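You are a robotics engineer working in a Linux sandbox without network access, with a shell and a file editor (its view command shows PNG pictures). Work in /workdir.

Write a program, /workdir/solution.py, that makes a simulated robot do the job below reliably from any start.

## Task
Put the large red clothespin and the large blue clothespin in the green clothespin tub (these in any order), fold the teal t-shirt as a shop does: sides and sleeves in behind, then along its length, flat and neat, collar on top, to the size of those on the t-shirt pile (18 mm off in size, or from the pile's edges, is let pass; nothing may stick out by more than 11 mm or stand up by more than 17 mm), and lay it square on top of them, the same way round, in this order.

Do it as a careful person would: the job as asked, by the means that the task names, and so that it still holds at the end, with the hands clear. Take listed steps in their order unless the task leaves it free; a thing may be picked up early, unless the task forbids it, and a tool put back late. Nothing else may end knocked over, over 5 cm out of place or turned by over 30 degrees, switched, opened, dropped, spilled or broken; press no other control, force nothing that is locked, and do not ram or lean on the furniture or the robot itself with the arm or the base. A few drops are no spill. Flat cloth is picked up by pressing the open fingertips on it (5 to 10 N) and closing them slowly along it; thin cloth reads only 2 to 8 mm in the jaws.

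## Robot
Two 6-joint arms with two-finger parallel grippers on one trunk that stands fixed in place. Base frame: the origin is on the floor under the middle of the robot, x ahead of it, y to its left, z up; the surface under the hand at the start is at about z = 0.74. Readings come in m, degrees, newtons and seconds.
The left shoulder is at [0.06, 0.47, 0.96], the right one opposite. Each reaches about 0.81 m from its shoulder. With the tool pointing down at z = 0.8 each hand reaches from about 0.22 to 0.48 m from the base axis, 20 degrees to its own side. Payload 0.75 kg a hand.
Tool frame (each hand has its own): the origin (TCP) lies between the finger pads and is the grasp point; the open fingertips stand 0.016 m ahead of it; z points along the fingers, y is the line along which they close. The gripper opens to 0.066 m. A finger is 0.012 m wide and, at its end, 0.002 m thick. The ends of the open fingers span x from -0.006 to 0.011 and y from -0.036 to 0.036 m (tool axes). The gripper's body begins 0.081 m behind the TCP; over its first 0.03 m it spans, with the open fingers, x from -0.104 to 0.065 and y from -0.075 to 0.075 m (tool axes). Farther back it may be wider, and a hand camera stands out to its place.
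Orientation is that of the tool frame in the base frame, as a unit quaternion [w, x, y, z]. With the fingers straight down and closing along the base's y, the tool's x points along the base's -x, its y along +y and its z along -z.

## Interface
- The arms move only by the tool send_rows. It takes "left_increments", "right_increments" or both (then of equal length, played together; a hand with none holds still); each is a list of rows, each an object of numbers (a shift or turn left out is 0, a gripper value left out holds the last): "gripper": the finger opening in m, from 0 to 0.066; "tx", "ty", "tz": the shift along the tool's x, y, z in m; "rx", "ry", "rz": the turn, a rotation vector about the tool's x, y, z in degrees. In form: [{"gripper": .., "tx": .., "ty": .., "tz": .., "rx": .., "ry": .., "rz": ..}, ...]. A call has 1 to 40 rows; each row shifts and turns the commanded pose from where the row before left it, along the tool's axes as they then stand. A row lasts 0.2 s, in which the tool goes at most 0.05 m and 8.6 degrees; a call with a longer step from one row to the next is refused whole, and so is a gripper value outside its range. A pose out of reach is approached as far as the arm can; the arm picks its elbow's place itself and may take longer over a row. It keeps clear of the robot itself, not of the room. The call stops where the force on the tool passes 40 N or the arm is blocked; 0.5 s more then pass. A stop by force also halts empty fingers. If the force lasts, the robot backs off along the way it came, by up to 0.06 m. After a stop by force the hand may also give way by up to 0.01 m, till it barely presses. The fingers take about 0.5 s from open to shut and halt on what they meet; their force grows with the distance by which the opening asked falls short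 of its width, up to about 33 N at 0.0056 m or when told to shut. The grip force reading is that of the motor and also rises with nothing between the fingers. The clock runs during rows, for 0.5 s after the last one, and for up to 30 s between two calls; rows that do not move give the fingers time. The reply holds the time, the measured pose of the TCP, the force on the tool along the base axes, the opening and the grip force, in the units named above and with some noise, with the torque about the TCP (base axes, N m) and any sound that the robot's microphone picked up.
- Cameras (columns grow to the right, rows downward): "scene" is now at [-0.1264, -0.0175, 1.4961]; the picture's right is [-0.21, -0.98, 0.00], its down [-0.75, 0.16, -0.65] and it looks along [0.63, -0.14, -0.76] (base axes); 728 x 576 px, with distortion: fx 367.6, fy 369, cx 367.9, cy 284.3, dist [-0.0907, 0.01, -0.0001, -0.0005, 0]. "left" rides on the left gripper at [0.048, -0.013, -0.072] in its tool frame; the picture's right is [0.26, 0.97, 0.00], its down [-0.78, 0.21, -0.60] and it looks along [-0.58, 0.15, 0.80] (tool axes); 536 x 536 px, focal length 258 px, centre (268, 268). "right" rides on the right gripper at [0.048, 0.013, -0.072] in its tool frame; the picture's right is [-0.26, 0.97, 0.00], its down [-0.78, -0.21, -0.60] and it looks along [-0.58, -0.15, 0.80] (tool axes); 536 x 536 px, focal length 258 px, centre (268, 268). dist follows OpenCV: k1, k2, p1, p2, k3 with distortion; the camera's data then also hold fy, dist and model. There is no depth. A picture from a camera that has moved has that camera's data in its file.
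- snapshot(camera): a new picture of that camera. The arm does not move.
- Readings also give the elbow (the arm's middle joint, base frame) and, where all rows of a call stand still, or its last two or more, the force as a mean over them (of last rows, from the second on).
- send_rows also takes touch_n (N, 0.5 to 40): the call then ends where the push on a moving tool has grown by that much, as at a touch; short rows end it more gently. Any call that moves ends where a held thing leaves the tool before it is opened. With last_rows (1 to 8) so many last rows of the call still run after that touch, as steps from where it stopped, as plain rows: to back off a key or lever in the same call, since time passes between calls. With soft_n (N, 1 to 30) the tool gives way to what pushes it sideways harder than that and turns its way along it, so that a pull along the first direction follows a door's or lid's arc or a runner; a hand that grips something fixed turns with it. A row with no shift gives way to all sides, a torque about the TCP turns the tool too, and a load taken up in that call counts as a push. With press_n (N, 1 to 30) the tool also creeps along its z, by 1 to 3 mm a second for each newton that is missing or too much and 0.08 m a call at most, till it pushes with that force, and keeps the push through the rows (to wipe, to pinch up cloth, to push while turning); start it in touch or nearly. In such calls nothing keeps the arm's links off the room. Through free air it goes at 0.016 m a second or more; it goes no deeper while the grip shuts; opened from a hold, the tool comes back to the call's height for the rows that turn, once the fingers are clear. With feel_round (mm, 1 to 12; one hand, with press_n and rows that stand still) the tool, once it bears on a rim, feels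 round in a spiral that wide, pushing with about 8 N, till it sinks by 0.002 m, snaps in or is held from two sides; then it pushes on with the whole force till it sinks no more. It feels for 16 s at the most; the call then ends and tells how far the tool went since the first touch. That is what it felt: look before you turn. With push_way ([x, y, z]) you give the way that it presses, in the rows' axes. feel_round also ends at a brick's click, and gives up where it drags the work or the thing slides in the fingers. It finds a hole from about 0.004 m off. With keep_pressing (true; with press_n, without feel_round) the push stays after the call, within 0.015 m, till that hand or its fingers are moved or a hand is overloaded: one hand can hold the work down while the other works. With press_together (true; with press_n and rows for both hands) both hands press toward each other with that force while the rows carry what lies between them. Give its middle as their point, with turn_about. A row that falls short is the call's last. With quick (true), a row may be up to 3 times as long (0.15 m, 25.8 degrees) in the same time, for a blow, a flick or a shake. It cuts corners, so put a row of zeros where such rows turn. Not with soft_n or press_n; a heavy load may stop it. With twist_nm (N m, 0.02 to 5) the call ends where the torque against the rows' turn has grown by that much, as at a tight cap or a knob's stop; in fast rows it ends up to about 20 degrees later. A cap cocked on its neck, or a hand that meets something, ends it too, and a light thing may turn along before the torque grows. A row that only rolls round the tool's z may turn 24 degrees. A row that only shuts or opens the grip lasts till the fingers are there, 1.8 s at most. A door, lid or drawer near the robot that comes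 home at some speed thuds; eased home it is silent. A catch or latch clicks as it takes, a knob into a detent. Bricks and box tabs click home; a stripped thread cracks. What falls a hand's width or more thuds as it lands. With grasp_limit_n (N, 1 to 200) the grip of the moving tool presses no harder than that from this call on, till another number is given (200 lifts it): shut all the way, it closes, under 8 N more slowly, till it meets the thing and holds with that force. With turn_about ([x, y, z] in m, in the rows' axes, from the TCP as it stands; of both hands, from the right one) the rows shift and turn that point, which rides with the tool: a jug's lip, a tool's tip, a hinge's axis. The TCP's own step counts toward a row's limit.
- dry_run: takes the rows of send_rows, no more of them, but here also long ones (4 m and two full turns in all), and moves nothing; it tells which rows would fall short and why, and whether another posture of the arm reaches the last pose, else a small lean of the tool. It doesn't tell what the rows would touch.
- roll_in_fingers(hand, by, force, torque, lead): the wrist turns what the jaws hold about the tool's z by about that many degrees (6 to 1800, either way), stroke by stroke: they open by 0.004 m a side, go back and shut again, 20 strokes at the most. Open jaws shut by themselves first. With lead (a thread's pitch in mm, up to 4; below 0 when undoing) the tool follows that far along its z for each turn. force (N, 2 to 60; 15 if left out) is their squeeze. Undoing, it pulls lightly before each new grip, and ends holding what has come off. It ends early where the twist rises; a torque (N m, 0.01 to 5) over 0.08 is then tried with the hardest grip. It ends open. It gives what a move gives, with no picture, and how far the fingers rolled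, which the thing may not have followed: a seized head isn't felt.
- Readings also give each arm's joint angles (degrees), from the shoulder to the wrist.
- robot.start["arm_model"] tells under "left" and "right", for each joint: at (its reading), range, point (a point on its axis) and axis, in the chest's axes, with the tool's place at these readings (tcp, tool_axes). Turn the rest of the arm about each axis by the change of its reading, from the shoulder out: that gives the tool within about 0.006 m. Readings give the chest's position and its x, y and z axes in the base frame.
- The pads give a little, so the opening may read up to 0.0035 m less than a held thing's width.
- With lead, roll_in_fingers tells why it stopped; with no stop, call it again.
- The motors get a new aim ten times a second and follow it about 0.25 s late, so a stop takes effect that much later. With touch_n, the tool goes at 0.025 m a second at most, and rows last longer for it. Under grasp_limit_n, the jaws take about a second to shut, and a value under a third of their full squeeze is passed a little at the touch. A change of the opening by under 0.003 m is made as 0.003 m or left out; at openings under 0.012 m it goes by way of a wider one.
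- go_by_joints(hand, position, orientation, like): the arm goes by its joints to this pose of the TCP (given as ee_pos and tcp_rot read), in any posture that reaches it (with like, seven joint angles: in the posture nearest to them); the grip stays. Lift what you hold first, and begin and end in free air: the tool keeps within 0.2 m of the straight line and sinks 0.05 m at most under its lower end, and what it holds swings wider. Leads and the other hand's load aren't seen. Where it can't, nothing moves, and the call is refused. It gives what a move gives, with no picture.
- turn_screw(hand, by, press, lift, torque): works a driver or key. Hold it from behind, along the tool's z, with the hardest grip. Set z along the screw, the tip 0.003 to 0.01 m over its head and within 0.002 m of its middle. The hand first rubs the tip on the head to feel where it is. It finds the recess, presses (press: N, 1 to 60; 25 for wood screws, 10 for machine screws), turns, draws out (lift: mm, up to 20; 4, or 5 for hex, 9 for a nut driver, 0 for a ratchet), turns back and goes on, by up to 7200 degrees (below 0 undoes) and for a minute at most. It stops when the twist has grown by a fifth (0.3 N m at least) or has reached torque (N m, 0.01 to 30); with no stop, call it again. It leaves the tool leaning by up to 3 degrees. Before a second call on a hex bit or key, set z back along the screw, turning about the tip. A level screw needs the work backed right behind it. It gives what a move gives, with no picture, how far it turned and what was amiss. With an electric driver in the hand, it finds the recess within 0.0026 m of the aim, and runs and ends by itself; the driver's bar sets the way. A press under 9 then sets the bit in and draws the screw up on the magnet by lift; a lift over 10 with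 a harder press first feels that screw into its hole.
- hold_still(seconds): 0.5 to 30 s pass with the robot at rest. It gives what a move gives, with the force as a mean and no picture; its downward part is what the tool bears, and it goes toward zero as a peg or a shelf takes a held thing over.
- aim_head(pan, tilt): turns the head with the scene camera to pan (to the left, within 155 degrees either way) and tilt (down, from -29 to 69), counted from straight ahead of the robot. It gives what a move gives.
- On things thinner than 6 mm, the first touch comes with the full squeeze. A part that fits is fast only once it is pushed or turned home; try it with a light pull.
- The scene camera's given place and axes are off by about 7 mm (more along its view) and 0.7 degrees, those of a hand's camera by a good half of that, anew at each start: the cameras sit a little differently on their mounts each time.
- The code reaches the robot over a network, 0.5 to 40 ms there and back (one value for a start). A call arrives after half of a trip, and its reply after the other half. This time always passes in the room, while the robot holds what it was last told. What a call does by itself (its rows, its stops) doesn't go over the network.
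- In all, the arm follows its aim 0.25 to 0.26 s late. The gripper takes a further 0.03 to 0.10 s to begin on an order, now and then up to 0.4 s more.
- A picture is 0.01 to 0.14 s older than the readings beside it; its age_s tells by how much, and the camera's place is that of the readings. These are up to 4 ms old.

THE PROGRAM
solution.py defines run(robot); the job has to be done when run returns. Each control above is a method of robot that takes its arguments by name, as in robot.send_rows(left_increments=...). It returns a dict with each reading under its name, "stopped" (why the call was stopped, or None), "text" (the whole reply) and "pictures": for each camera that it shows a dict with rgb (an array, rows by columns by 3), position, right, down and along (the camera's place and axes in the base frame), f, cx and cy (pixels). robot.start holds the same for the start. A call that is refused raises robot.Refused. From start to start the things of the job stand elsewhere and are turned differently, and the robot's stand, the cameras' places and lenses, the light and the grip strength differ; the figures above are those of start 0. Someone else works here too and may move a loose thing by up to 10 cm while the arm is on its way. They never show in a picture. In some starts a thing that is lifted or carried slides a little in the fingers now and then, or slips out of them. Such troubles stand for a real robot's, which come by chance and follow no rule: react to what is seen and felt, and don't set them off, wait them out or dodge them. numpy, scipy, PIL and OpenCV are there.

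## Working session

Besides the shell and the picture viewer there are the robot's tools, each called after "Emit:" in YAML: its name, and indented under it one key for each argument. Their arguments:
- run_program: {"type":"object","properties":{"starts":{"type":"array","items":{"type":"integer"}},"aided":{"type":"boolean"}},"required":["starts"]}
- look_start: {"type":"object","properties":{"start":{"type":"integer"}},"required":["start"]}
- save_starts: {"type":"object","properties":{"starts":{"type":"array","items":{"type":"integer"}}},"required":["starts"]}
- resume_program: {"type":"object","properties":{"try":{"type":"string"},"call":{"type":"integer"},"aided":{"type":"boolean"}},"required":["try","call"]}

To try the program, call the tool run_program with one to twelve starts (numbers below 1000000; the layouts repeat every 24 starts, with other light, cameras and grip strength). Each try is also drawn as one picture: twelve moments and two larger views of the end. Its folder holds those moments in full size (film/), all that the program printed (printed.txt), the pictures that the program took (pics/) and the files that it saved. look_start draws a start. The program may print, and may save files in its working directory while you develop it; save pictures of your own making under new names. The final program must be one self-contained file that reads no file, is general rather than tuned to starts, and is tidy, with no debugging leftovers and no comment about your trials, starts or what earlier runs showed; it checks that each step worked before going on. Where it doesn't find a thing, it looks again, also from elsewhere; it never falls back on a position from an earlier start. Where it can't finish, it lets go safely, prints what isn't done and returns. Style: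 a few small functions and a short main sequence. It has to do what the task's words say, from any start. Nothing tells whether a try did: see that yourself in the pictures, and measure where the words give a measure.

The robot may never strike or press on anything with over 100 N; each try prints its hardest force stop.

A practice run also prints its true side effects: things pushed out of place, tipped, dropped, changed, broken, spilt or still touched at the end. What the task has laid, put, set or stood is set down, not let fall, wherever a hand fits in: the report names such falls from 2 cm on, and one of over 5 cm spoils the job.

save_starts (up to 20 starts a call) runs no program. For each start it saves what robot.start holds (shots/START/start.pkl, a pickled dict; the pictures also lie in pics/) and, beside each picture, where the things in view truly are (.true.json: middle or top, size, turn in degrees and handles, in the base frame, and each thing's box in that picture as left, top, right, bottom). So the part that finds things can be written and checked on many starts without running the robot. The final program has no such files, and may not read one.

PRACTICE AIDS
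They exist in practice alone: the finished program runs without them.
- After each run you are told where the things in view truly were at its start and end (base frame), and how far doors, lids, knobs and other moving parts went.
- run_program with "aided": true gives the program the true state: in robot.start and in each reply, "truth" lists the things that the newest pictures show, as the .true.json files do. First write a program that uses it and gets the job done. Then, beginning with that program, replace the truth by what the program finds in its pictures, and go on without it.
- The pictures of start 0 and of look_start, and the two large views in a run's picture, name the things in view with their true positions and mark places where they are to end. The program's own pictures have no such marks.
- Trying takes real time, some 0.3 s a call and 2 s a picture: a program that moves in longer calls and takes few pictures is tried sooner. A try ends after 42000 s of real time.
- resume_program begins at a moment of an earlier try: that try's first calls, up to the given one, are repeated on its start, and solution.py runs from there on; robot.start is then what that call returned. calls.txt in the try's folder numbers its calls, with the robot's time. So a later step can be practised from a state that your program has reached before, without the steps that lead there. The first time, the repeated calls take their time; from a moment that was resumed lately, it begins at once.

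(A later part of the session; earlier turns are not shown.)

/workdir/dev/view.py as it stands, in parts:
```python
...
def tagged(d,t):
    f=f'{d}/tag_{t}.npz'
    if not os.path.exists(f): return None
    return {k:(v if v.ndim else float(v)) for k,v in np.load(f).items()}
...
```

Emit:
run_program:
  starts: [0,1,3,4,5,6,7,10,15,16,17,23]
  aided: true

```text
start 0: the program ran to its end; ended at 278 s after 132 calls; force stops 0; side effects: none; picture: runs/025_start0/film.png
truly, at the start (base frame, m): large red clothespin middle [0.292, 0.067, 0.748], turned 167.0 degrees; peg tub top [0.553, 0.215, 0.744], turned -64.0 degrees; large blue clothespin middle [0.448, 0.064, 0.748], turned -96.0 degrees; teal t-shirt middle [0.483, -0.173, 0.768], its own corners (two of the hem, then the upper outer ends) [[0.485, -0.216, 0.743], [0.425, -0.2, 0.741], [0.506, -0.033, 0.741], [0.524, -0.251, 0.745]], the middle of its top edge [0.539, -0.223, 0.742], 22% lying open
truly, at the end (base frame, m): large red clothespin middle [0.535, 0.209, 0.752], turned 111.0 degrees; peg tub top [0.551, 0.216, 0.744], turned -68.0 degrees; large blue clothespin middle [0.56, 0.223, 0.752], turned -69.0 degrees; teal t-shirt middle [0.475, -0.497, 0.795], its own corners (two of the hem, then the upper outer ends) [[0.595, -0.472, 0.788], [0.588, -0.542, 0.798], [0.537, -0.478, 0.798], [0.515, -0.544, 0.804]], the middle of its top edge [0.577, -0.508, 0.802], 25% lying open; folded orange t-shirt middle [0.484, -0.5, 0.771], turned -93.0 degrees; folded yellow t-shirt middle [0.491, -0.504, 0.75], turned -94.0 degrees; red shop towel middle [0.623, 0.676, 0.758], its own corners [[0.579, 0.685, 0.741], [0.543, 0.618, 0.755], [0.661, 0.527, 0.742], [0.641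, 0.803, 0.741]], 33% lying open; green clothespin tub middle [0.551, 0.216, 0.76], turned -68.0 degrees

start 1: the program ran to its end; ended at 300 s after 142 calls; force stops 0; side effects: none; picture: runs/025_start1/film.png
truly, at the start (base frame, m): large red clothespin middle [0.439, 0.055, 0.748], turned -58.0 degrees; peg tub top [0.531, 0.215, 0.744], turned -55.0 degrees; large blue clothespin middle [0.288, 0.086, 0.748], turned -112.0 degrees; teal t-shirt middle [0.479, -0.22, 0.768], its own corners (two of the hem, then the upper outer ends) [[0.495, -0.26, 0.743], [0.433, -0.265, 0.741], [0.455, -0.08, 0.741], [0.543, -0.28, 0.745]], the middle of its top edge [0.549, -0.249, 0.742], 22% lying open; green clothespin tub middle [0.531, 0.215, 0.76], turned -55.0 degrees
truly, at the end (base frame, m): large red clothespin middle [0.528, 0.2, 0.752], turned -61.0 degrees; peg tub top [0.538, 0.21, 0.744], turned -62.0 degrees; large blue clothespin middle [0.553, 0.216, 0.752], turned -61.0 degrees; teal t-shirt middle [0.48, -0.516, 0.795], its own corners (two of the hem, then the upper outer ends) [[0.533, -0.445, 0.797], [0.582, -0.455, 0.79], [0.48, -0.478, 0.801], [0.552, -0.526, 0.803]], the middle of its top edge [0.596, -0.485, 0.801], 26% lying open; folded orange t-shirt middle [0.502, -0.52, 0.771], turned -59.0 degrees; folded yellow t-shirt middle [0.508, -0.513, 0.75], turned -61.0 degrees; red shop towel middle [0.623, 0.677, 0.758], its own corners [[0.579, 0.685, 0.741], [0.543, 0.618, 0.755], [0.661, 0.528, 0.742], [0.64, 0.804, 0.741]], 33% lying open; green clothespin tub middle [0.538, 0.21, 0.76], turned -62.0 degrees

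start 3: the program ran to its end; ended at 318 s after 144 calls; force stops 0; side effects: none; picture: runs/025_start3/film.png
truly, at the start (base frame, m): large red clothespin middle [0.242, 0.277, 0.748], turned 79.0 degrees; peg tub top [0.46, 0.087, 0.744], turned -106.0 degrees; large blue clothespin middle [0.314, 0.074, 0.748], turned -57.0 degrees; teal t-shirt middle [0.303, -0.173, 0.768], its own corners (two of the hem, then the upper outer ends) [[0.307, -0.215, 0.743], [0.246, -0.203, 0.741], [0.317, -0.031, 0.741], [0.348, -0.248, 0.745]], the middle of its top edge [0.362, -0.219, 0.742], 22% lying open; green clothespin tub middle [0.46, 0.087, 0.76], turned -106.0 degrees
truly, at the end (base frame, m): large red clothespin middle [0.444, 0.102, 0.752], turned 80.0 degrees; peg tub top [0.457, 0.091, 0.744], turned -106.0 degrees; large blue clothespin middle [0.466, 0.081, 0.752], turned -109.0 degrees; teal t-shirt middle [0.407, -0.486, 0.793], its own corners (two of the hem, then the upper outer ends) [[0.525, -0.422, 0.792], [0.545, -0.458, 0.791], [0.42, -0.464, 0.794], [0.464, -0.5, 0.8]], the middle of its top edge [0.52, -0.479, 0.806], 28% lying open; red shop towel middle [0.523, 0.676, 0.758], its own corners [[0.479, 0.685, 0.741], [0.443, 0.618, 0.755], [0.561, 0.527, 0.742], [0.541, 0.803, 0.741]], 33% lying open; folded orange t-shirt middle [0.428, -0.484, 0.771], turned -78.0 degrees; folded yellow t-shirt middle [0.443, -0.476, 0.75], turned -78.0 degrees

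start 4: the program ran to its end; ended at 319 s after 146 calls; force stops 0; side effects: none; picture: runs/025_start4/film.png
truly, at the start (base frame, m): large red clothespin middle [0.302, 0.197, 0.748], turned -70.0 degrees; peg tub top [0.554, 0.218, 0.744], turned -124.0 degrees; large blue clothespin middle [0.381, 0.116, 0.748], turned -107.0 degrees; teal t-shirt middle [0.47, -0.106, 0.768], its own corners (two of the hem, then the upper outer ends) [[0.484, -0.146, 0.743], [0.422, -0.149, 0.741], [0.45, 0.035, 0.741], [0.532, -0.168, 0.745]], the middle of its top edge [0.538, -0.137, 0.742], 22% lying open; green clothespin tub middle [0.554, 0.218, 0.76], turned -124.0 degrees
truly, at the end (base frame, m): large red clothespin middle [0.58, 0.201, 0.752], turned 53.0 degrees; peg tub top [0.56, 0.211, 0.744], turned -128.0 degrees; large blue clothespin middle [0.55, 0.223, 0.752], turned 50.0 degrees; teal t-shirt middle [0.418, -0.46, 0.794], its own corners (two of the hem, then the upper outer ends) [[0.544, -0.395, 0.783], [0.526, -0.498, 0.802], [0.473, -0.423, 0.788], [0.472, -0.503, 0.795]], the middle of its top edge [0.529, -0.456, 0.79], 26% lying open; folded orange t-shirt middle [0.435, -0.468, 0.771], turned -87.0 degrees; folded yellow t-shirt middle [0.449, -0.466, 0.75], turned -87.0 degrees; red shop towel middle [0.623, 0.726, 0.758], its own corners [[0.579, 0.735, 0.741], [0.543, 0.668, 0.755], [0.661, 0.577, 0.742], [0.641, 0.853, 0.741]], 33% lying open; green clothespin tub middle [0.56, 0.211, 0.76], turned -128.0 degrees

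start 5: the program ran to its end; ended at 315 s after 143 calls; force stops 0; side effects: none; picture: runs/025_start5/film.png
truly, at the start (base frame, m): large red clothespin middle [0.282, 0.29, 0.748], turned 41.0 degrees; peg tub top [0.544, 0.256, 0.744], turned -117.0 degrees; large blue clothespin middle [0.383, 0.234, 0.748], turned 91.0 degrees; teal t-shirt middle [0.474, -0.177, 0.768], its own corners (two of the hem, then the upper outer ends) [[0.494, -0.216, 0.743], [0.433, -0.227, 0.741], [0.435, -0.04, 0.741], [0.544, -0.231, 0.745]], the middle of its top edge [0.546, -0.199, 0.742], 22% lying open; green clothespin tub middle [0.544, 0.256, 0.76], turned -117.0 degrees
truly, at the end (base frame, m): large red clothespin middle [0.583, 0.246, 0.752], turned 83.0 degrees; peg tub top [0.565, 0.253, 0.744], turned -104.0 degrees; large blue clothespin middle [0.566, 0.262, 0.752], turned -98.0 degrees; teal t-shirt middle [0.478, -0.458, 0.795], its own corners (two of the hem, then the upper outer ends) [[0.599, -0.398, 0.785], [0.598, -0.453, 0.786], [0.516, -0.415, 0.796], [0.548, -0.49, 0.794]], the middle of its top edge [0.579, -0.494, 0.803], 25% lying open; folded orange t-shirt middle [0.49, -0.467, 0.771], turned -82.0 degrees; folded yellow t-shirt middle [0.502, -0.459, 0.75], turned -83.0 degrees; green clothespin tub middle [0.565, 0.253, 0.76], turned -104.0 degrees; red shop towel middle [0.623, 0.726, 0.758], its own corners [[0.579, 0.735, 0.741], [0.543, 0.668, 0.755], [0.661, 0.577, 0.742], [0.641, 0.853, 0.741]], 33% lying open

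start 6: the program ran to its end; ended at 336 s after 153 calls; force stops 0; side effects: none; picture: runs/025_start6/film.png
truly, at the start (base frame, m): large red clothespin middle [0.328, 0.131, 0.748], turned -88.0 degrees; peg tub top [0.586, 0.096, 0.744], turned -123.0 degrees; large blue clothespin middle [0.397, 0.208, 0.748], turned 88.0 degrees; teal t-shirt middle [0.536, -0.2, 0.768], its own corners (two of the hem, then the upper outer ends) [[0.551, -0.24, 0.743], [0.489, -0.244, 0.741], [0.513, -0.059, 0.741], [0.599, -0.261, 0.745]], the middle of its top edge [0.605, -0.229, 0.742], 22% lying open; green clothespin tub middle [0.586, 0.096, 0.76], turned -123.0 degrees
truly, at the end (base frame, m): large red clothespin middle [0.572, 0.103, 0.752], turned -126.0 degrees; peg tub top [0.584, 0.1, 0.744], turned -122.0 degrees; large blue clothespin middle [0.603, 0.089, 0.752], turned 57.0 degrees; teal t-shirt middle [0.502, -0.566, 0.792], its own corners (two of the hem, then the upper outer ends) [[0.587, -0.477, 0.793], [0.643, -0.557, 0.79], [0.521, -0.535, 0.792], [0.571, -0.569, 0.792]], the middle of its top edge [0.62, -0.568, 0.801], 29% lying open; folded orange t-shirt middle [0.522, -0.565, 0.771], turned -73.0 degrees; folded yellow t-shirt middle [0.531, -0.556, 0.75], turned -73.0 degrees

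start 7: the program ran to its end; ended at 360 s after 167 calls; force stops 0; side effects: none; picture: runs/025_start7/film.png
truly, at the start (base frame, m): large red clothespin middle [0.332, 0.145, 0.748], turned -72.0 degrees; peg tub top [0.534, 0.153, 0.744], turned -73.0 degrees; large blue clothespin middle [0.422, 0.123, 0.748], turned -74.0 degrees; teal t-shirt middle [0.521, -0.183, 0.768], its own corners (two of the hem, then the upper outer ends) [[0.517, -0.226, 0.743], [0.46, -0.202, 0.741], [0.564, -0.047, 0.741], [0.551, -0.266, 0.745]], the middle of its top edge [0.57, -0.241, 0.742], 22% lying open; green clothespin tub middle [0.534, 0.153, 0.76], turned -73.0 degrees
truly, at the end (base frame, m): large red clothespin middle [0.528, 0.151, 0.752], turned -77.0 degrees; peg tub top [0.539, 0.152, 0.744], turned -76.0 degrees; large blue clothespin middle [0.554, 0.154, 0.752], turned -74.0 degrees; teal t-shirt middle [0.535, -0.556, 0.796], its own corners (two of the hem, then the upper outer ends) [[0.656, -0.486, 0.783], [0.652, -0.579, 0.796], [0.574, -0.559, 0.795], [0.566, -0.629, 0.804]], the middle of its top edge [0.648, -0.566, 0.799], 25% lying open; folded orange t-shirt middle [0.549, -0.557, 0.771], turned -82.0 degrees; folded yellow t-shirt middle [0.559, -0.55, 0.75], turned -82.0 degrees

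start 10: the program ran to its end; ended at 301 s after 136 calls; force stops 0; side effects: none; picture: runs/025_start10/film.png
truly, at the start (base frame, m): large red clothespin middle [0.302, 0.21, 0.748], turned 15.0 degrees; peg tub top [0.465, 0.265, 0.744], turned -108.0 degrees; large blue clothespin middle [0.263, 0.338, 0.748], turned -114.0 degrees; teal t-shirt middle [0.438, 0.036, 0.768], its own corners (two of the hem, then the upper outer ends) [[0.453, -0.004, 0.743], [0.392, -0.008, 0.741], [0.415, 0.177, 0.741], [0.502, -0.025, 0.745]], the middle of its top edge [0.507, 0.007, 0.742], 22% lying open; green clothespin tub middle [0.465, 0.265, 0.76], turned -108.0 degrees
truly, at the end (base frame, m): large red clothespin middle [0.468, 0.25, 0.752], turned -125.0 degrees; peg tub top [0.473, 0.249, 0.744], turned -118.0 degrees; large blue clothespin middle [0.494, 0.244, 0.752], turned -121.0 degrees; teal t-shirt middle [0.367, -0.436, 0.795], its own corners (two of the hem, then the upper outer ends) [[0.455, -0.389, 0.785], [0.494, -0.449, 0.788], [0.391, -0.374, 0.792], [0.444, -0.46, 0.808]], the middle of its top edge [0.479, -0.438, 0.796], 25% lying open; green clothespin tub middle [0.473, 0.249, 0.76], turned -118.0 degrees; folded orange t-shirt middle [0.377, -0.432, 0.771], turned -76.0 degrees

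start 15: the program ran to its end; ended at 294 s after 135 calls; force stops 0; side effects: none; picture: runs/025_start15/film.png
truly, at the start (base frame, m): large red clothespin middle [0.319, 0.225, 0.748], turned 55.0 degrees; peg tub top [0.564, 0.336, 0.744], turned -108.0 degrees; large blue clothespin middle [0.446, 0.231, 0.748], turned -133.0 degrees; teal t-shirt middle [0.472, 0.031, 0.768], its own corners (two of the hem, then the upper outer ends) [[0.46, -0.011, 0.743], [0.408, 0.024, 0.741], [0.54, 0.156, 0.741], [0.485, -0.057, 0.745]], the middle of its top edge [0.509, -0.035, 0.742], 22% lying open; green clothespin tub middle [0.564, 0.336, 0.76], turned -108.0 degrees
truly, at the end (base frame, m): large red clothespin middle [0.601, 0.317, 0.752], turned -117.0 degrees; peg tub top [0.574, 0.327, 0.744], turned -118.0 degrees; large blue clothespin middle [0.569, 0.344, 0.752], turned -121.0 degrees; teal t-shirt middle [0.403, -0.459, 0.794], its own corners (two of the hem, then the upper outer ends) [[0.482, -0.407, 0.803], [0.543, -0.477, 0.792], [0.437, -0.425, 0.798], [0.478, -0.454, 0.805]], the middle of its top edge [0.51, -0.438, 0.799], 26% lying open; green clothespin tub middle [0.574, 0.327, 0.76], turned -118.0 degrees; folded orange t-shirt middle [0.416, -0.451, 0.771], turned -75.0 degrees; folded yellow t-shirt middle [0.427, -0.443, 0.75], turned -75.0 degrees

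start 16: the program ran to its end; ended at 303 s after 138 calls; force stops 0; side effects: large red clothespin was let fall 2 cm into its place; picture: runs/025_start16/film.png
truly, at the start (base frame, m): large red clothespin middle [0.306, 0.103, 0.748], turned -55.0 degrees; peg tub top [0.532, 0.129, 0.744], turned -114.0 degrees; large blue clothespin middle [0.276, 0.222, 0.748], turned -95.0 degrees; teal t-shirt middle [0.512, -0.122, 0.768], its own corners (two of the hem, then the upper outer ends) [[0.531, -0.161, 0.743], [0.47, -0.171, 0.741], [0.474, 0.015, 0.741], [0.582, -0.176, 0.745]], the middle of its top edge [0.584, -0.144, 0.742], 22% lying open; green clothespin tub middle [0.532, 0.129, 0.76], turned -114.0 degrees
truly, at the end (base frame, m): large red clothespin middle [0.517, 0.137, 0.752], turned -117.0 degrees; peg tub top [0.535, 0.132, 0.744], turned -111.0 degrees; large blue clothespin middle [0.549, 0.123, 0.752], turned -111.0 degrees; teal t-shirt middle [0.364, -0.526, 0.791], its own corners (two of the hem, then the upper outer ends) [[0.503, -0.448, 0.789], [0.501, -0.555, 0.791], [0.375, -0.51, 0.79], [0.433, -0.556, 0.792]], the middle of its top edge [0.461, -0.581, 0.794], 30% lying open; folded orange t-shirt middle [0.378, -0.524, 0.771], turned -94.0 degrees; folded yellow t-shirt middle [0.386, -0.525, 0.75], turned -92.0 degrees; red shop towel middle [0.623, 0.726, 0.758], its own corners [[0.579, 0.735, 0.741], [0.543, 0.668, 0.755], [0.661, 0.577, 0.742], [0.641, 0.853, 0.741]], 33% lying open

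start 17: the program ran to its end; ended at 323 s after 137 calls; force stops 0; side effects: none; picture: runs/025_start17/film.png
truly, at the start (base frame, m): large red clothespin middle [0.462, 0.135, 0.748], turned -122.0 degrees; peg tub top [0.576, 0.312, 0.744], turned -96.0 degrees; large blue clothespin middle [0.405, 0.284, 0.748], turned -122.0 degrees; teal t-shirt middle [0.501, -0.026, 0.768], its own corners (two of the hem, then the upper outer ends) [[0.498, -0.07, 0.743], [0.44, -0.048, 0.741], [0.538, 0.111, 0.741], [0.533, -0.109, 0.745]], the middle of its top edge [0.551, -0.082, 0.742], 22% lying open; green clothespin tub middle [0.576, 0.312, 0.76], turned -96.0 degrees
truly, at the end (base frame, m): large red clothespin middle [0.565, 0.305, 0.752], turned -99.0 degrees; peg tub top [0.584, 0.306, 0.744], turned -100.0 degrees; large blue clothespin middle [0.595, 0.304, 0.752], turned 80.0 degrees; teal t-shirt middle [0.418, -0.505, 0.794], its own corners (two of the hem, then the upper outer ends) [[0.51, -0.458, 0.796], [0.557, -0.534, 0.788], [0.452, -0.503, 0.79], [0.479, -0.499, 0.808]], the middle of its top edge [0.516, -0.567, 0.799], 28% lying open; folded orange t-shirt middle [0.434, -0.513, 0.771], turned -97.0 degrees; green clothespin tub middle [0.584, 0.306, 0.76], turned -100.0 degrees; folded yellow t-shirt middle [0.441, -0.519, 0.75], turned -98.0 degrees

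start 23: the program ran to its end; ended at 311 s after 141 calls; force stops 0; side effects: large red clothespin was let fall 2 cm into its place; picture: runs/025_start23/film.png
truly, at the start (base frame, m): large red clothespin middle [0.294, 0.342, 0.748], turned 132.0 degrees; peg tub top [0.463, 0.253, 0.744], turned -93.0 degrees; large blue clothespin middle [0.272, 0.241, 0.748], turned -86.0 degrees; teal t-shirt middle [0.488, -0.028, 0.768], its own corners (two of the hem, then the upper outer ends) [[0.483, -0.071, 0.743], [0.426, -0.045, 0.741], [0.535, 0.107, 0.741], [0.515, -0.112, 0.745]], the middle of its top edge [0.535, -0.087, 0.742], 22% lying open; green clothespin tub middle [0.463, 0.253, 0.76], turned -93.0 degrees
truly, at the end (base frame, m): large red clothespin middle [0.463, 0.257, 0.752], turned 86.0 degrees; peg tub top [0.475, 0.253, 0.744], turned -92.0 degrees; large blue clothespin middle [0.491, 0.252, 0.752], turned -92.0 degrees; teal t-shirt middle [0.445, -0.46, 0.79], its own corners (two of the hem, then the upper outer ends) [[0.574, -0.389, 0.794], [0.551, -0.47, 0.794], [0.473, -0.433, 0.79], [0.48, -0.494, 0.803]], the middle of its top edge [0.558, -0.482, 0.798], 25% lying open; green clothespin tub middle [0.475, 0.253, 0.76], turned -92.0 degrees; folded orange t-shirt middle [0.498, -0.468, 0.771], turned -88.0 degrees; folded yellow t-shirt middle [0.509, -0.466, 0.75], turned -88.0 degrees
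```

```bash
cd /workdir && ls runs | grep -c 025 && COLS=6 python3 dev/pk.py 025 all end0 && cp /tmp/m.png /tmp/m1.png && COLS=6 python3 dev/pk.py 025 all end1 && cp /tmp/m.png /tmp/m2.png; for s in 0 1 3 4 5 6 7 10 15 16 17 23; do echo "== $s"; grep -E "VARIANT|edges|HANG|PACKET|MISS" runs/025_start$s/log.txt | grep -v table_edges | cut -c1-170; grep -E "snap scene (pulled|end0|pat0|pat1|end1)" runs/025_start$s/log.txt | sed -E 's/.*scene (\w+).*top=([0-9.]+).*/\1 \2/' | tr '\n' ' '; echo; done
```

```text
12
== 0
VARIANT 0.18 0.086
   edges fold_sides [[-109, 71], [-107, 72]]
   edges strip_of [[-92, 89], [-90, 88]]
   edges lay_on_pile [[-101, 89], [-101, 83]]
   edges lay_on_pile [[-20, 117], [-96, 120], [-94, 129]]
HANG {'asides': {'left': 0.044, 'right': -0.04}, 'outs': {'left': 35.0, 'right': 38.0}, 'roll': 22, 'wider': 0.013}
PACKET pulled R [ -64  -89  -97 -104 -105] L [-43  33  43  87  82] near [ 18  23 -30 -98 -87] far [101 128 101 127 118]
PACKET end0 R [ -83  -91  -98 -105 -104] L [83 84 89 90 83] near [-102 -106 -110 -107 -103] far [108 128 101 128 118]
PACKET end1 R [ -83  -94 -101 -108 -108] L [89 88 92 95 86] near [-109 -113 -119 -119 -114] far [112 121  97 122 113]
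pulled 0.836 end0 0.832 pat0 0.827 pat1 0.821 end1 0.821 
== 1
VARIANT 0.19 0.086
   edges fold_sides [[-102, 93], [-97, 96]]
   edges strip_of [[-97, 96], [-96, 96]]
   edges lay_on_pile [[-114, 77], [-103, 76]]
   edges lay_on_pile [[-102, 100], [-101, 101]]
   edges lay_on_pile [[-96, 108], [-97, 94], [-94, 99]]
HANG {'asides': {'left': 0.044, 'right': -0.038}, 'outs': {'left': 32.0, 'right': 38.0}, 'roll': 22, 'wider': 0.013}
PACKET pulled R [ -56  -79  -92 -103 -103] L [ 51 -27  59 110 101] near [ 35 -96 -98 -97 -78] far [ 98 103 118  96  96]
PACKET end0 R [ -82  -83  -92 -103 -103] L [113 112 111 110  99] near [-111 -115 -115 -107 -103] far [ 96 103 119  98  98]
PACKET end1 R [ -80  -84  -94 -103 -103] L [115 114 110 108 102] near [-119 -123 -124 -121 -113] far [ 92 100 118  96  94]
pulled 0.828 end0 0.828 pat0 0.827 pat1 0.824 end1 0.822 
== 3
VARIANT 0.2 0.086
   edges fold_sides [[-83, 122], [-78, 126]]
   edges fold_sides [[-85, 113], [-80, 116]]
   edges strip_of [[-99, 96], [-98, 97]]
   edges lay_on_pile [[-87, 111], [-86, 109]]
   edges lay_on_pile [[-91, 112], [-89, 110]]
   edges lay_on_pile [[-101, 102], [-99, 104]]
   edges lay_on_pile [[-82, 123], [-81, 102], [-80, 108]]
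HANG {'asides': {'left': 0.042, 'right': -0.039}, 'outs': {'left': 29.0, 'right': 38.0}, 'roll': 22, 'wider': 0.013}
PACKET pulled R [-108 -107 -104 -105 -101] L [ 19 -78  94 101  89] near [  8  24 -93 -93 -92] far [117 118 121  98  90]
PACKET end0 R [-108 -107 -105 -105 -101] L [100  98  94 101  89] near [-111 -114 -119 -115 -111] far [115 116 121  96  90]
PACKET end1 R [-106 -107 -107 -107  -99] L [99 99 95 99 86] near [-120 -124 -128 -123 -118] far [114 115 117  92  85]
pulled 0.827 end0 0.826 pat0 0.82 pat1 0.821 end1 0.818 
== 4
VARIANT 0.18 0.108
   edges fold_sides [[-99, 81], [-98, 83]]
   edges strip_of [[-89, 89], [-89, 89]]
   edges lay_on_pile [[-96, 103], [-98, 108]]
   edges lay_on_pile [[-105, 101], [-104, 108], [-101, 108]]
HANG {'asides': {'left': 0.058, 'right': -0.051}, 'outs': {'left': 29.0, 'right': 38.0}, 'roll': 22, 'wider': 0.013}
PACKET pulled R [ -84  -83  -87  -97 -100] L [ 52 -40  54 102 108] near [  25  -98 -103 -104  -98] far [111 116  94 111 106]
PACKET end0 R [-84 -85 -87 -97 -99] L [ 87  88  96 102 108] near [-111 -115 -121 -120 -116] far [110 112  95 113 108]
PACKET end1 R [-81 -88 -93 -99 -99] L [ 90  90 102 114 112] near [-120 -126 -130 -128 -125] far [107 109  97 117 105]
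MISS carry_tub the grip is empty
pulled 0.826 end0 0.819 pat0 0.816 pat1 0.812 end1 0.812 
== 5
VARIANT 0.18 0.086
   edges fold_sides [[-108, 76], [-106, 76]]
   edges strip_of [[-91, 91], [-91, 90]]
   edges lay_on_pile [[-83, 92], [-83, 90]]
   edges lay_on_pile [[-90, 105], [-91, 106], [-87, 108]]
HANG {'asides': {'left': 0.044, 'right': -0.039}, 'outs': {'left': 32.0, 'right': 38.0}, 'roll': 22, 'wider': 0.013}
PACKET pulled R [-87 -80 -83 -84 -83] L [ 17 -48  53  91  88] near [ 31 -14 -93 -95 -91] far [130 126 115 102 104]
PACKET end0 R [-79 -84 -82 -86 -85] L [79 99 98 92 89] near [ -95 -101 -111 -113 -114] far [130 126 116 102 104]
PACKET end1 R [ -75  -83  -88 -100  -79] L [ 96 101 101  93  93] near [-104 -113 -125 -127 -112] far [131 126 113 102  82]
pulled 0.833 end0 0.828 pat0 0.827 pat1 0.822 end1 0.817 
== 6
VARIANT 0.19 0.086
   edges fold_sides [[-95, 97], [-93, 100]]
   edges strip_of [[-96, 94], [-95, 95]]
   edges lay_on_pile [[-106, 115], [-107, 116]]
   edges lay_on_pile [[-84, 121], [-83, 123], [-77, 120]]
HANG {'asides': {'left': 0.042, 'right': -0.037}, 'outs': {'left': 29.0, 'right': 38.0}, 'roll': 22, 'wider': 0.013}
PACKET pulled R [ -52  -96 -103 -110 -109] L [ 24 -56 111 114 116] near [  23   29 -100  -96  -89] far [116 117 107 119 104]
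PACKET end0 R [ -94  -99 -103 -111 -105] L [101 108 111 114 116] near [-113 -116 -116 -113 -111] far [116 117 106 119 104]
PACKET end1 R [ -96 -103 -107 -115 -101] L [102 109 112 117 117] near [-124 -127 -124 -122 -120] far [105 108 105 118  97]
pulled 0.82 end0 0.817 pat0 0.818 pat1 0.813 end1 0.811 
== 7
VARIANT 0.18 0.108
   edges fold_sides [[-100, 76], [-98, 75]]
   edges strip_of [[-89, 88], [-88, 86]]
   edges lay_on_pile [[-96, 105], [-98, 101]]
   edges lay_on_pile [[-95, 112], [-96, 115], [-96, 118]]
HANG {'asides': {'left': 0.056, 'right': -0.048}, 'outs': {'left': 26.0, 'right': 38.0}, 'roll': 22, 'wider': 0.013}
PACKET pulled R [ -67  -81  -90  -98 -103] L [ 48  35  49 103  99] near [  45  -94  -98 -100  -93] far [107 125 107 114 123]
PACKET end0 R [ -75  -83  -90  -98 -103] L [ 91  97 102 104  99] near [-106 -112 -115 -113 -105] far [109 127 108 115 123]
PACKET end1 R [-75 -84 -90 -95 -97] L [ 93  97 104 105  99] near [-110 -117 -126 -125  -97] far [109 119  98 113 109]
pulled 0.826 end0 0.825 pat0 0.825 pat1 0.823 end1 0.819 
== 10
VARIANT 0.18 0.108
   edges fold_sides [[-113, 76], [-111, 74]]
   edges fold_sides [[-116, 60], [-115, 60]]
   edges strip_of [[-88, 87], [-88, 87]]
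   edges lay_on_pile [[-102, 91], [-103, 94]]
   edges lay_on_pile [[-93, 108], [-93, 113], [-91, 115]]
HANG {'asides': {'left': 0.057, 'right': -0.052}, 'outs': {'left': 35.0, 'right': 38.0}, 'roll': 22, 'wider': 0.013}
PACKET pulled R [ -79  -92 -101 -104 -107] L [ 54 -20  68  87  92] near [ 29 -93 -96 -96 -93] far [102 104  98 112 116]
PACKET end0 R [ -88  -95 -102 -105 -107] L [86 84 82 88 92] near [-101 -108 -117 -112 -110] far [102 104  98 110 116]
PACKET end1 R [ -88  -97 -104 -110 -105] L [86 85 85 87 93] near [-103 -111 -122 -123 -120] far [ 97 103  96 109 106]
pulled 0.825 end0 0.822 pat0 0.822 pat1 0.82 end1 0.818 
== 15
VARIANT 0.18 0.086
   edges fold_sides [[-109, 72], [-103, 72]]
   edges strip_of [[-91, 88], [-85, 87]]
   edges lay_on_pile [[-83, 109], [-83, 108]]
   edges lay_on_pile [[-106, 100], [-106, 102]]
   edges lay_on_pile [[-92, 113], [-89, 119], [-87, 125]]
HANG {'asides': {'left': 0.044, 'right': -0.041}, 'outs': {'left': 38.0, 'right': 41.0}, 'roll': 22, 'wider': 0.013}
PACKET pulled R [ -59 -100 -106 -109 -109] L [-35  42  45 101 102] near [ 10  16 -28 -96 -78] far [105 113 101 122 120]
PACKET end0 R [ -92 -103 -106 -107 -109] L [ 83  87  92 101 102] near [-120 -123 -126 -117 -113] far [105 112 101 122 122]
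PACKET end1 R [ -92 -105 -108 -112 -111] L [ 83  87  94 105  98] near [-122 -126 -132 -125 -121] far [ 97 106  99 117 120]
pulled 0.821 end0 0.816 pat0 0.816 pat1 0.816 end1 0.814 
== 16
VARIANT 0.19 0.086
   edges fold_sides [[-93, 100], [-90, 102]]
   edges strip_of [[-95, 95], [-95, 94]]
   edges lay_on_pile [[-108, 126], [-105, 123]]
   edges lay_on_pile [[-108, 124], [-103, 125]]
   edges lay_on_pile [[-101, 113], [-93, 114]]
   edges lay_on_pile [[-72, 129], [-72, 121], [-72, 107]]
HANG {'asides': {'left': 0.041, 'right': -0.039}, 'outs': {'left': 32.0, 'right': 38.0}, 'roll': 22, 'wider': 0.013}
PACKET pulled R [ -75 -103 -105 -103  -96] L [  8  32  46 114 113] near [ 33  27 -92 -95 -91] far [120 107 122 127  84]
PACKET end0 R [-111 -106 -104 -102  -95] L [ 88 102 107 114 114] near [-100 -106 -113 -110 -109] far [120 107 122 127  83]
PACKET end1 R [-107 -106 -105 -101  -97] L [ 96 104 107 114 114] near [-108 -114 -121 -120 -119] far [121 105 122 127  81]
pulled 0.824 end0 0.816 pat0 0.814 pat1 0.812 end1 0.812 
== 17
VARIANT 0.2 0.086
   edges fold_sides [[-84, 127], [-77, 131]]
   edges fold_sides [[-87, 110], [-83, 113]]
   edges strip_of [[-98, 96], [-97, 95]]
   edges lay_on_pile [[-108, 88], [-101, 88]]
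   edges lay_on_pile [[-110, 98], [-107, 101]]
   edges lay_on_pile [[-79, 136], [-81, 135], [-74, 104]]
HANG {'asides': {'left': 0.046, 'right': -0.04}, 'outs': {'left': 23.0, 'right': 40.811}, 'roll': 22, 'wider': 0.013}
PACKET pulled R [ -55  -96 -107 -114 -100] L [ 37 -61  38  98  99] near [ 38  41 -94 -94 -87] far [ 98 120 124 118  85]
PACKET end0 R [ -93  -98 -107 -113 -100] L [105 106  93  98 101] near [-104 -109 -116 -111 -108] far [ 98 120 124 118  86]
PACKET end1 R [ -95 -100 -107 -111  -97] L [105 108 101 105 103] near [-114 -119 -126 -122 -119] far [ 95 108 122 118  84]
pulled 0.826 end0 0.826 pat0 0.826 pat1 0.821 end1 0.817 
== 23
VARIANT 0.2 0.086
   edges fold_sides [[-67, 131], [-66, 132]]
   edges strip_of [[-99, 98], [-99, 98]]
   edges lay_on_pile [[-98, 100], [-96, 97]]
   edges lay_on_pile [[-16, 107], [-9, 108], [-9, 107]]
HANG {'asides': {'left': 0.045, 'right': -0.042}, 'outs': {'left': 23.0, 'right': 40.551}, 'roll': 22, 'wider': 0.013}
PACKET pulled R [ -88  -98 -104  -99   72] L [ 22  98 103 101  96] near [-26 -17 -89 -70 -96] far [81 71 63 71 59]
PACKET end0 R [ -94  -98 -103 -100   72] L [104 100 103 103  95] near [-150 -154 -158 -156 -138] far [82 72 62 71 61]
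PACKET end1 R [ -96  -99 -103  -99   74] L [111 104 111 107 100] near [-153 -154 -156 -154 -128] far [81 71 61 71 61]
pulled 0.823 end0 0.817 pat0 0.816 pat1 0.815 end1 0.812 
```

View /tmp/m1.png

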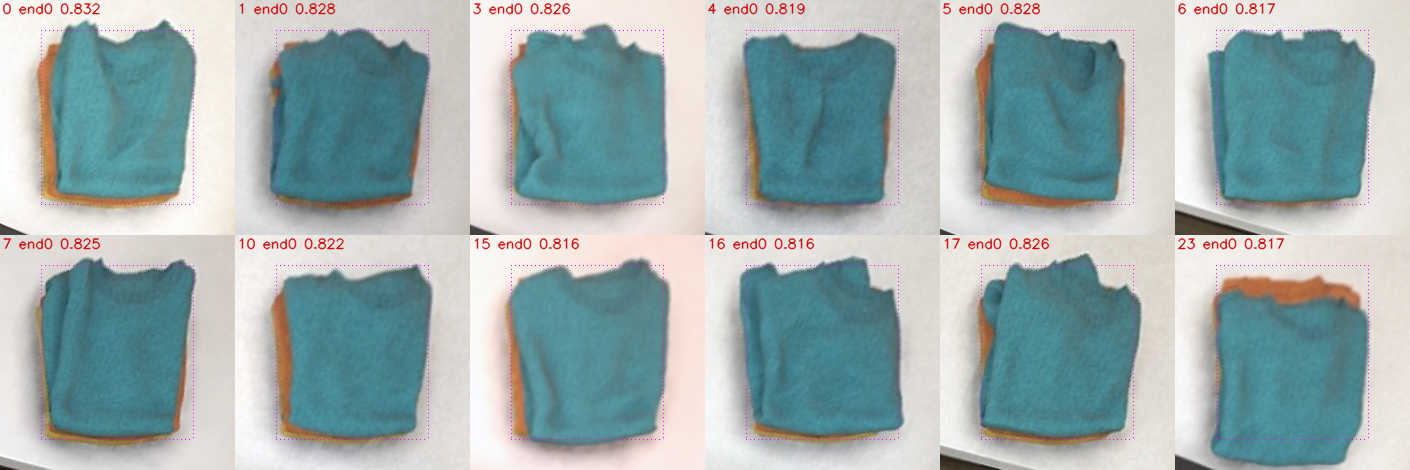

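View /tmp/m2.png

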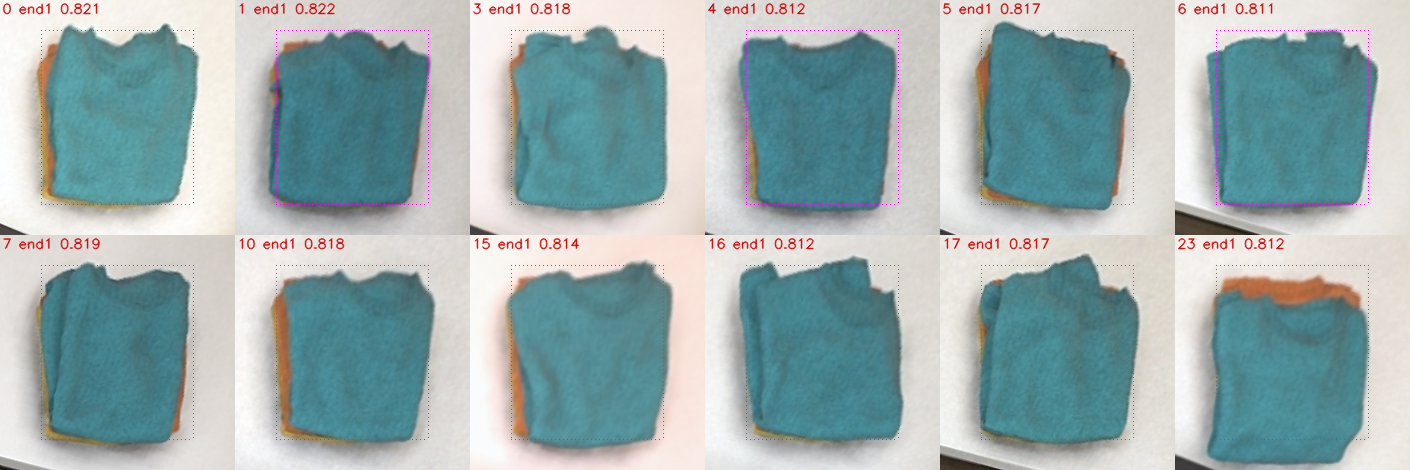

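```bash
cd /workdir && grep -E "PILE|<< box" runs/025_start{0,5,16}/log.txt | cut -d: -f2- | cut -c1-220; python3 - <<'E'
import sys; sys.path.insert(0,'/workdir/dev')
from view import *
rows=[]
for s in (0,1,3,4,5,6,7,10,15,16,17,23):
    r=[]
    for t in ('sideL0','sideL1','sideR0','sideR1'):
        p=tagged(f'/workdir/runs/025_start{s}',t)
        r.append(p['rgb'][:,:,::-1] if p else np.zeros((536,536,3),np.uint8))
    rows.append(np.hstack(r))
cv2.imwrite('/tmp/m.png',cv2.resize(np.vstack(rows[:3]),None,fx=0.7,fy=0.7,interpolation=cv2.INTER_AREA))
E
```

```text
   PILE init0 {'orange': [[0.491, -0.525, 0.771], -92.0, 0, [0.761, 0.781]], 'yellow': [[0.5, -0.524, 0.75], -95.0, 0, [0.738, 0.762]]}
   PILE seepile0 {'orange': [[0.491, -0.525, 0.771], -92.0, 0, [0.761, 0.781]], 'yellow': [[0.5, -0.524, 0.75], -95.0, 0, [0.738, 0.762]]}
   PILE foldontopile0 {'orange': [[0.491, -0.525, 0.771], -92.0, 0, [0.761, 0.781]], 'yellow': [[0.5, -0.524, 0.75], -95.0, 0, [0.738, 0.762]]}
   PILE seepile1 {'orange': [[0.491, -0.525, 0.771], -92.0, 0, [0.761, 0.781]], 'yellow': [[0.5, -0.524, 0.75], -95.0, 0, [0.738, 0.762]]}
<< box [[0.485, -0.524, 0.0], -1.469]
   PILE seepile2 {'orange': [[0.457, -0.363, 0.771], -63.0, 0, [0.761, 0.781]], 'yellow': [[0.468, -0.364, 0.75], -67.0, 0, [0.738, 0.762]]}
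<< box [[0.452, -0.365, 0.0], 27.897]
   PILE seepile3 {'orange': [[0.403, -0.228, 0.771], -69.0, 0, [0.761, 0.781]], 'yellow': [[0.412, -0.228, 0.75], -70.0, 0, [0.738, 0.762]]}
<< box [[0.398, -0.228, 0.0], 22.068]
   PILE layonpile0 {'orange': [[0.403, -0.228, 0.771], -69.0, 0, [0.761, 0.781]], 'yellow': [[0.412, -0.228, 0.75], -70.0, 0, [0.738, 0.762]]}
   PILE pulled {'orange': [[0.403, -0.228, 0.771], -69.0, 0, [0.761, 0.781]], 'yellow': [[0.412, -0.228, 0.75], -70.0, 0, [0.738, 0.762]]}
   PILE end0 {'orange': [[0.403, -0.228, 0.771], -69.0, 0, [0.761, 0.781]], 'yellow': [[0.412, -0.228, 0.75], -70.0, 0, [0.738, 0.762]]}
   PILE pat0 {'orange': [[0.403, -0.228, 0.771], -69.0, 0, [0.761, 0.781]], 'yellow': [[0.412, -0.228, 0.75], -70.0, 0, [0.738, 0.762]]}
   PILE pat1 {'orange': [[0.403, -0.228, 0.771], -69.0, 0, [0.761, 0.781]], 'yellow': [[0.412, -0.228, 0.75], -70.0, 0, [0.738, 0.762]]}
   PILE end1 {'orange': [[0.403, -0.228, 0.771], -69.0, 0, [0.761, 0.781]], 'yellow': [[0.412, -0.228, 0.75], -70.0, 0, [0.738, 0.762]]}
   PILE seepile4 {'orange': [[0.456, -0.354, 0.771], -70.0, 0, [0.761, 0.781]], 'yellow': [[0.465, -0.35, 0.75], -71.0, 0, [0.738, 0.762]]}
<< box [[0.457, -0.359, 0.0], 21.038]
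   PILE seepile5 {'orange': [[0.484, -0.5, 0.771], -93.0, 0, [0.761, 0.781]], 'yellow': [[0.491, -0.504, 0.75], -94.0, 0, [0.738, 0.762]]}
<< box [[0.485, -0.505, 0.0], -0.855]
   PILE init0 {'orange': [[0.502, -0.489, 0.771], -81.0, 0, [0.761, 0.781]], 'yellow': [[0.513, -0.476, 0.75], -83.0, 0, [0.738, 0.762]]}
   PILE seepile0 {'orange': [[0.502, -0.489, 0.771], -81.0, 0, [0.761, 0.781]], 'yellow': [[0.513, -0.476, 0.75], -83.0, 0, [0.738, 0.762]]}
   PILE foldontopile0 {'orange': [[0.502, -0.489, 0.771], -81.0, 0, [0.761, 0.781]], 'yellow': [[0.513, -0.476, 0.75], -83.0, 0, [0.738, 0.762]]}
   PILE seepile1 {'orange': [[0.502, -0.489, 0.771], -81.0, 0, [0.761, 0.781]], 'yellow': [[0.513, -0.476, 0.75], -83.0, 0, [0.738, 0.762]]}
<< box [[0.486, -0.483, 0.0], 9.866]
   PILE seepile2 {'orange': [[0.457, -0.348, 0.771], -64.0, 0, [0.761, 0.781]], 'yellow': [[0.468, -0.349, 0.75], -66.0, 0, [0.738, 0.762]]}
<< box [[0.444, -0.345, 0.0], 26.565]
   PILE seepile3 {'orange': [[0.408, -0.229, 0.771], -69.0, 0, [0.761, 0.781]], 'yellow': [[0.417, -0.226, 0.75], -70.0, 0, [0.738, 0.762]]}
<< box [[0.396, -0.228, 0.0], 21.194]
   PILE layonpile0 {'orange': [[0.408, -0.229, 0.771], -69.0, 0, [0.761, 0.781]], 'yellow': [[0.417, -0.226, 0.75], -70.0, 0, [0.738, 0.762]]}
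   PILE pulled {'orange': [[0.408, -0.229, 0.771], -69.0, 0, [0.761, 0.781]], 'yellow': [[0.417, -0.226, 0.75], -70.0, 0, [0.738, 0.762]]}
   PILE end0 {'orange': [[0.408, -0.229, 0.771], -69.0, 0, [0.761, 0.781]], 'yellow': [[0.417, -0.226, 0.75], -70.0, 0, [0.738, 0.762]]}
   PILE pat0 {'orange': [[0.408, -0.229, 0.771], -69.0, 0, [0.761, 0.781]], 'yellow': [[0.417, -0.226, 0.75], -70.0, 0, [0.738, 0.762]]}
   PILE pat1 {'orange': [[0.408, -0.229, 0.771], -69.0, 0, [0.761, 0.781]], 'yellow': [[0.417, -0.226, 0.75], -70.0, 0, [0.738, 0.762]]}
   PILE end1 {'orange': [[0.408, -0.229, 0.771], -69.0, 0, [0.761, 0.781]], 'yellow': [[0.417, -0.226, 0.75], -70.0, 0, [0.738, 0.762]]}
   PILE seepile4 {'orange': [[0.454, -0.339, 0.771], -69.0, 0, [0.761, 0.781]], 'yellow': [[0.464, -0.335, 0.75], -70.0, 0, [0.738, 0.762]]}
<< box [[0.44, -0.332, 0.0], 13.799]
   PILE seepile5 {'orange': [[0.49, -0.467, 0.771], -82.0, 0, [0.761, 0.781]], 'yellow': [[0.502, -0.459, 0.75], -83.0, 0, [0.738, 0.762]]}
<< box [[0.476, -0.456, 0.0], 0.0]
   PILE seepile6 {'orange': [[0.49, -0.467, 0.771], -82.0, 0, [0.761, 0.781]], 'yellow': [[0.502, -0.459, 0.75], -83.0, 0, [0.738, 0.762]]}
<< box [[0.476, -0.456, 0.0], 0.0]
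   PILE seepile7 {'orange': [[0.49, -0.467, 0.771], -82.0, 0, [0.761, 0.781]], 'yellow': [[0.502, -0.459, 0.75], -83.0, 0, [0.738, 0.762]]}
<< box [[0.476, -0.456, 0.0], 0.0]
   PILE seepile8 {'orange': [[0.49, -0.467, 0.771], -82.0, 0, [0.761, 0.781]], 'yellow': [[0.502, -0.459, 0.75], -83.0, 0, [0.738, 0.762]]}
<< box [[0.476, -0.456, 0.0], 0.0]
   PILE init0 {'orange': [[0.381, -0.544, 0.771], -84.0, 0, [0.761, 0.781]], 'yellow': [[0.394, -0.535, 0.75], -87.0, 0, [0.738, 0.762]]}
   PILE seepile0 {'orange': [[0.381, -0.544, 0.771], -84.0, 0, [0.761, 0.781]], 'yellow': [[0.394, -0.535, 0.75], -87.0, 0, [0.738, 0.762]]}
   PILE foldontopile0 {'orange': [[0.381, -0.544, 0.771], -84.0, 0, [0.761, 0.781]], 'yellow': [[0.394, -0.535, 0.75], -87.0, 0, [0.738, 0.762]]}
   PILE seepile1 {'orange': [[0.381, -0.544, 0.771], -84.0, 0, [0.761, 0.781]], 'yellow': [[0.394, -0.535, 0.75], -87.0, 0, [0.738, 0.762]]}
<< box [[0.38, -0.531, 0.0], 6.009]
   PILE seepile2 {'orange': [[0.398, -0.357, 0.771], -108.0, 0, [0.761, 0.781]], 'yellow': [[0.405, -0.363, 0.75], -109.0, 0, [0.738, 0.762]]}
<< box [[0.395, -0.348, 0.0], -16.699]
   PILE seepile3 {'orange': [[0.416, -0.218, 0.771], -76.0, 0, [0.761, 0.781]], 'yellow': [[0.427, -0.218, 0.75], -77.0, 0, [0.738, 0.762]]}
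<< box [[0.412, -0.214, 0.0], 14.381]
   PILE layonpile0 {'orange': [[0.416, -0.218, 0.771], -76.0, 0, [0.761, 0.781]], 'yellow': [[0.427, -0.218, 0.75], -77.0, 0, [0.738, 0.762]]}
   PILE layonpile1 {'orange': [[0.416, -0.218, 0.771], -76.0, 0, [0.761, 0.781]], 'yellow': [[0.427, -0.218, 0.75], -77.0, 0, [0.738, 0.762]]}
   PILE layonpile2 {'orange': [[0.416, -0.218, 0.771], -76.0, 0, [0.761, 0.781]], 'yellow': [[0.427, -0.218, 0.75], -77.0, 0, [0.738, 0.762]]}
   PILE pulled {'orange': [[0.416, -0.218, 0.771], -76.0, 0, [0.761, 0.781]], 'yellow': [[0.427, -0.218, 0.75], -77.0, 0, [0.738, 0.762]]}
   PILE end0 {'orange': [[0.416, -0.218, 0.771], -76.0, 0, [0.761, 0.781]], 'yellow': [[0.427, -0.218, 0.75], -77.0, 0, [0.738, 0.762]]}
   PILE pat0 {'orange': [[0.416, -0.218, 0.771], -76.0, 0, [0.761, 0.781]], 'yellow': [[0.427, -0.218, 0.75], -77.0, 0, [0.738, 0.762]]}
   PILE pat1 {'orange': [[0.416, -0.218, 0.771], -76.0, 0, [0.761, 0.781]], 'yellow': [[0.427, -0.218, 0.75], -77.0, 0, [0.738, 0.762]]}
   PILE end1 {'orange': [[0.416, -0.218, 0.771], -76.0, 0, [0.761, 0.781]], 'yellow': [[0.427, -0.218, 0.75], -77.0, 0, [0.738, 0.762]]}
   PILE seepile4 {'orange': [[0.396, -0.368, 0.771], -119.0, 0, [0.761, 0.781]], 'yellow': [[0.404, -0.369, 0.75], -117.0, 0, [0.738, 0.762]]}
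<< box [[0.395, -0.364, 0.0], -24.228]
   PILE seepile5 {'orange': [[0.378, -0.524, 0.771], -94.0, 0, [0.761, 0.781]], 'yellow': [[0.386, -0.525, 0.75], -92.0, 0, [0.738, 0.762]]}
<< box [[0.378, -0.513, 0.0], 3.318]
```

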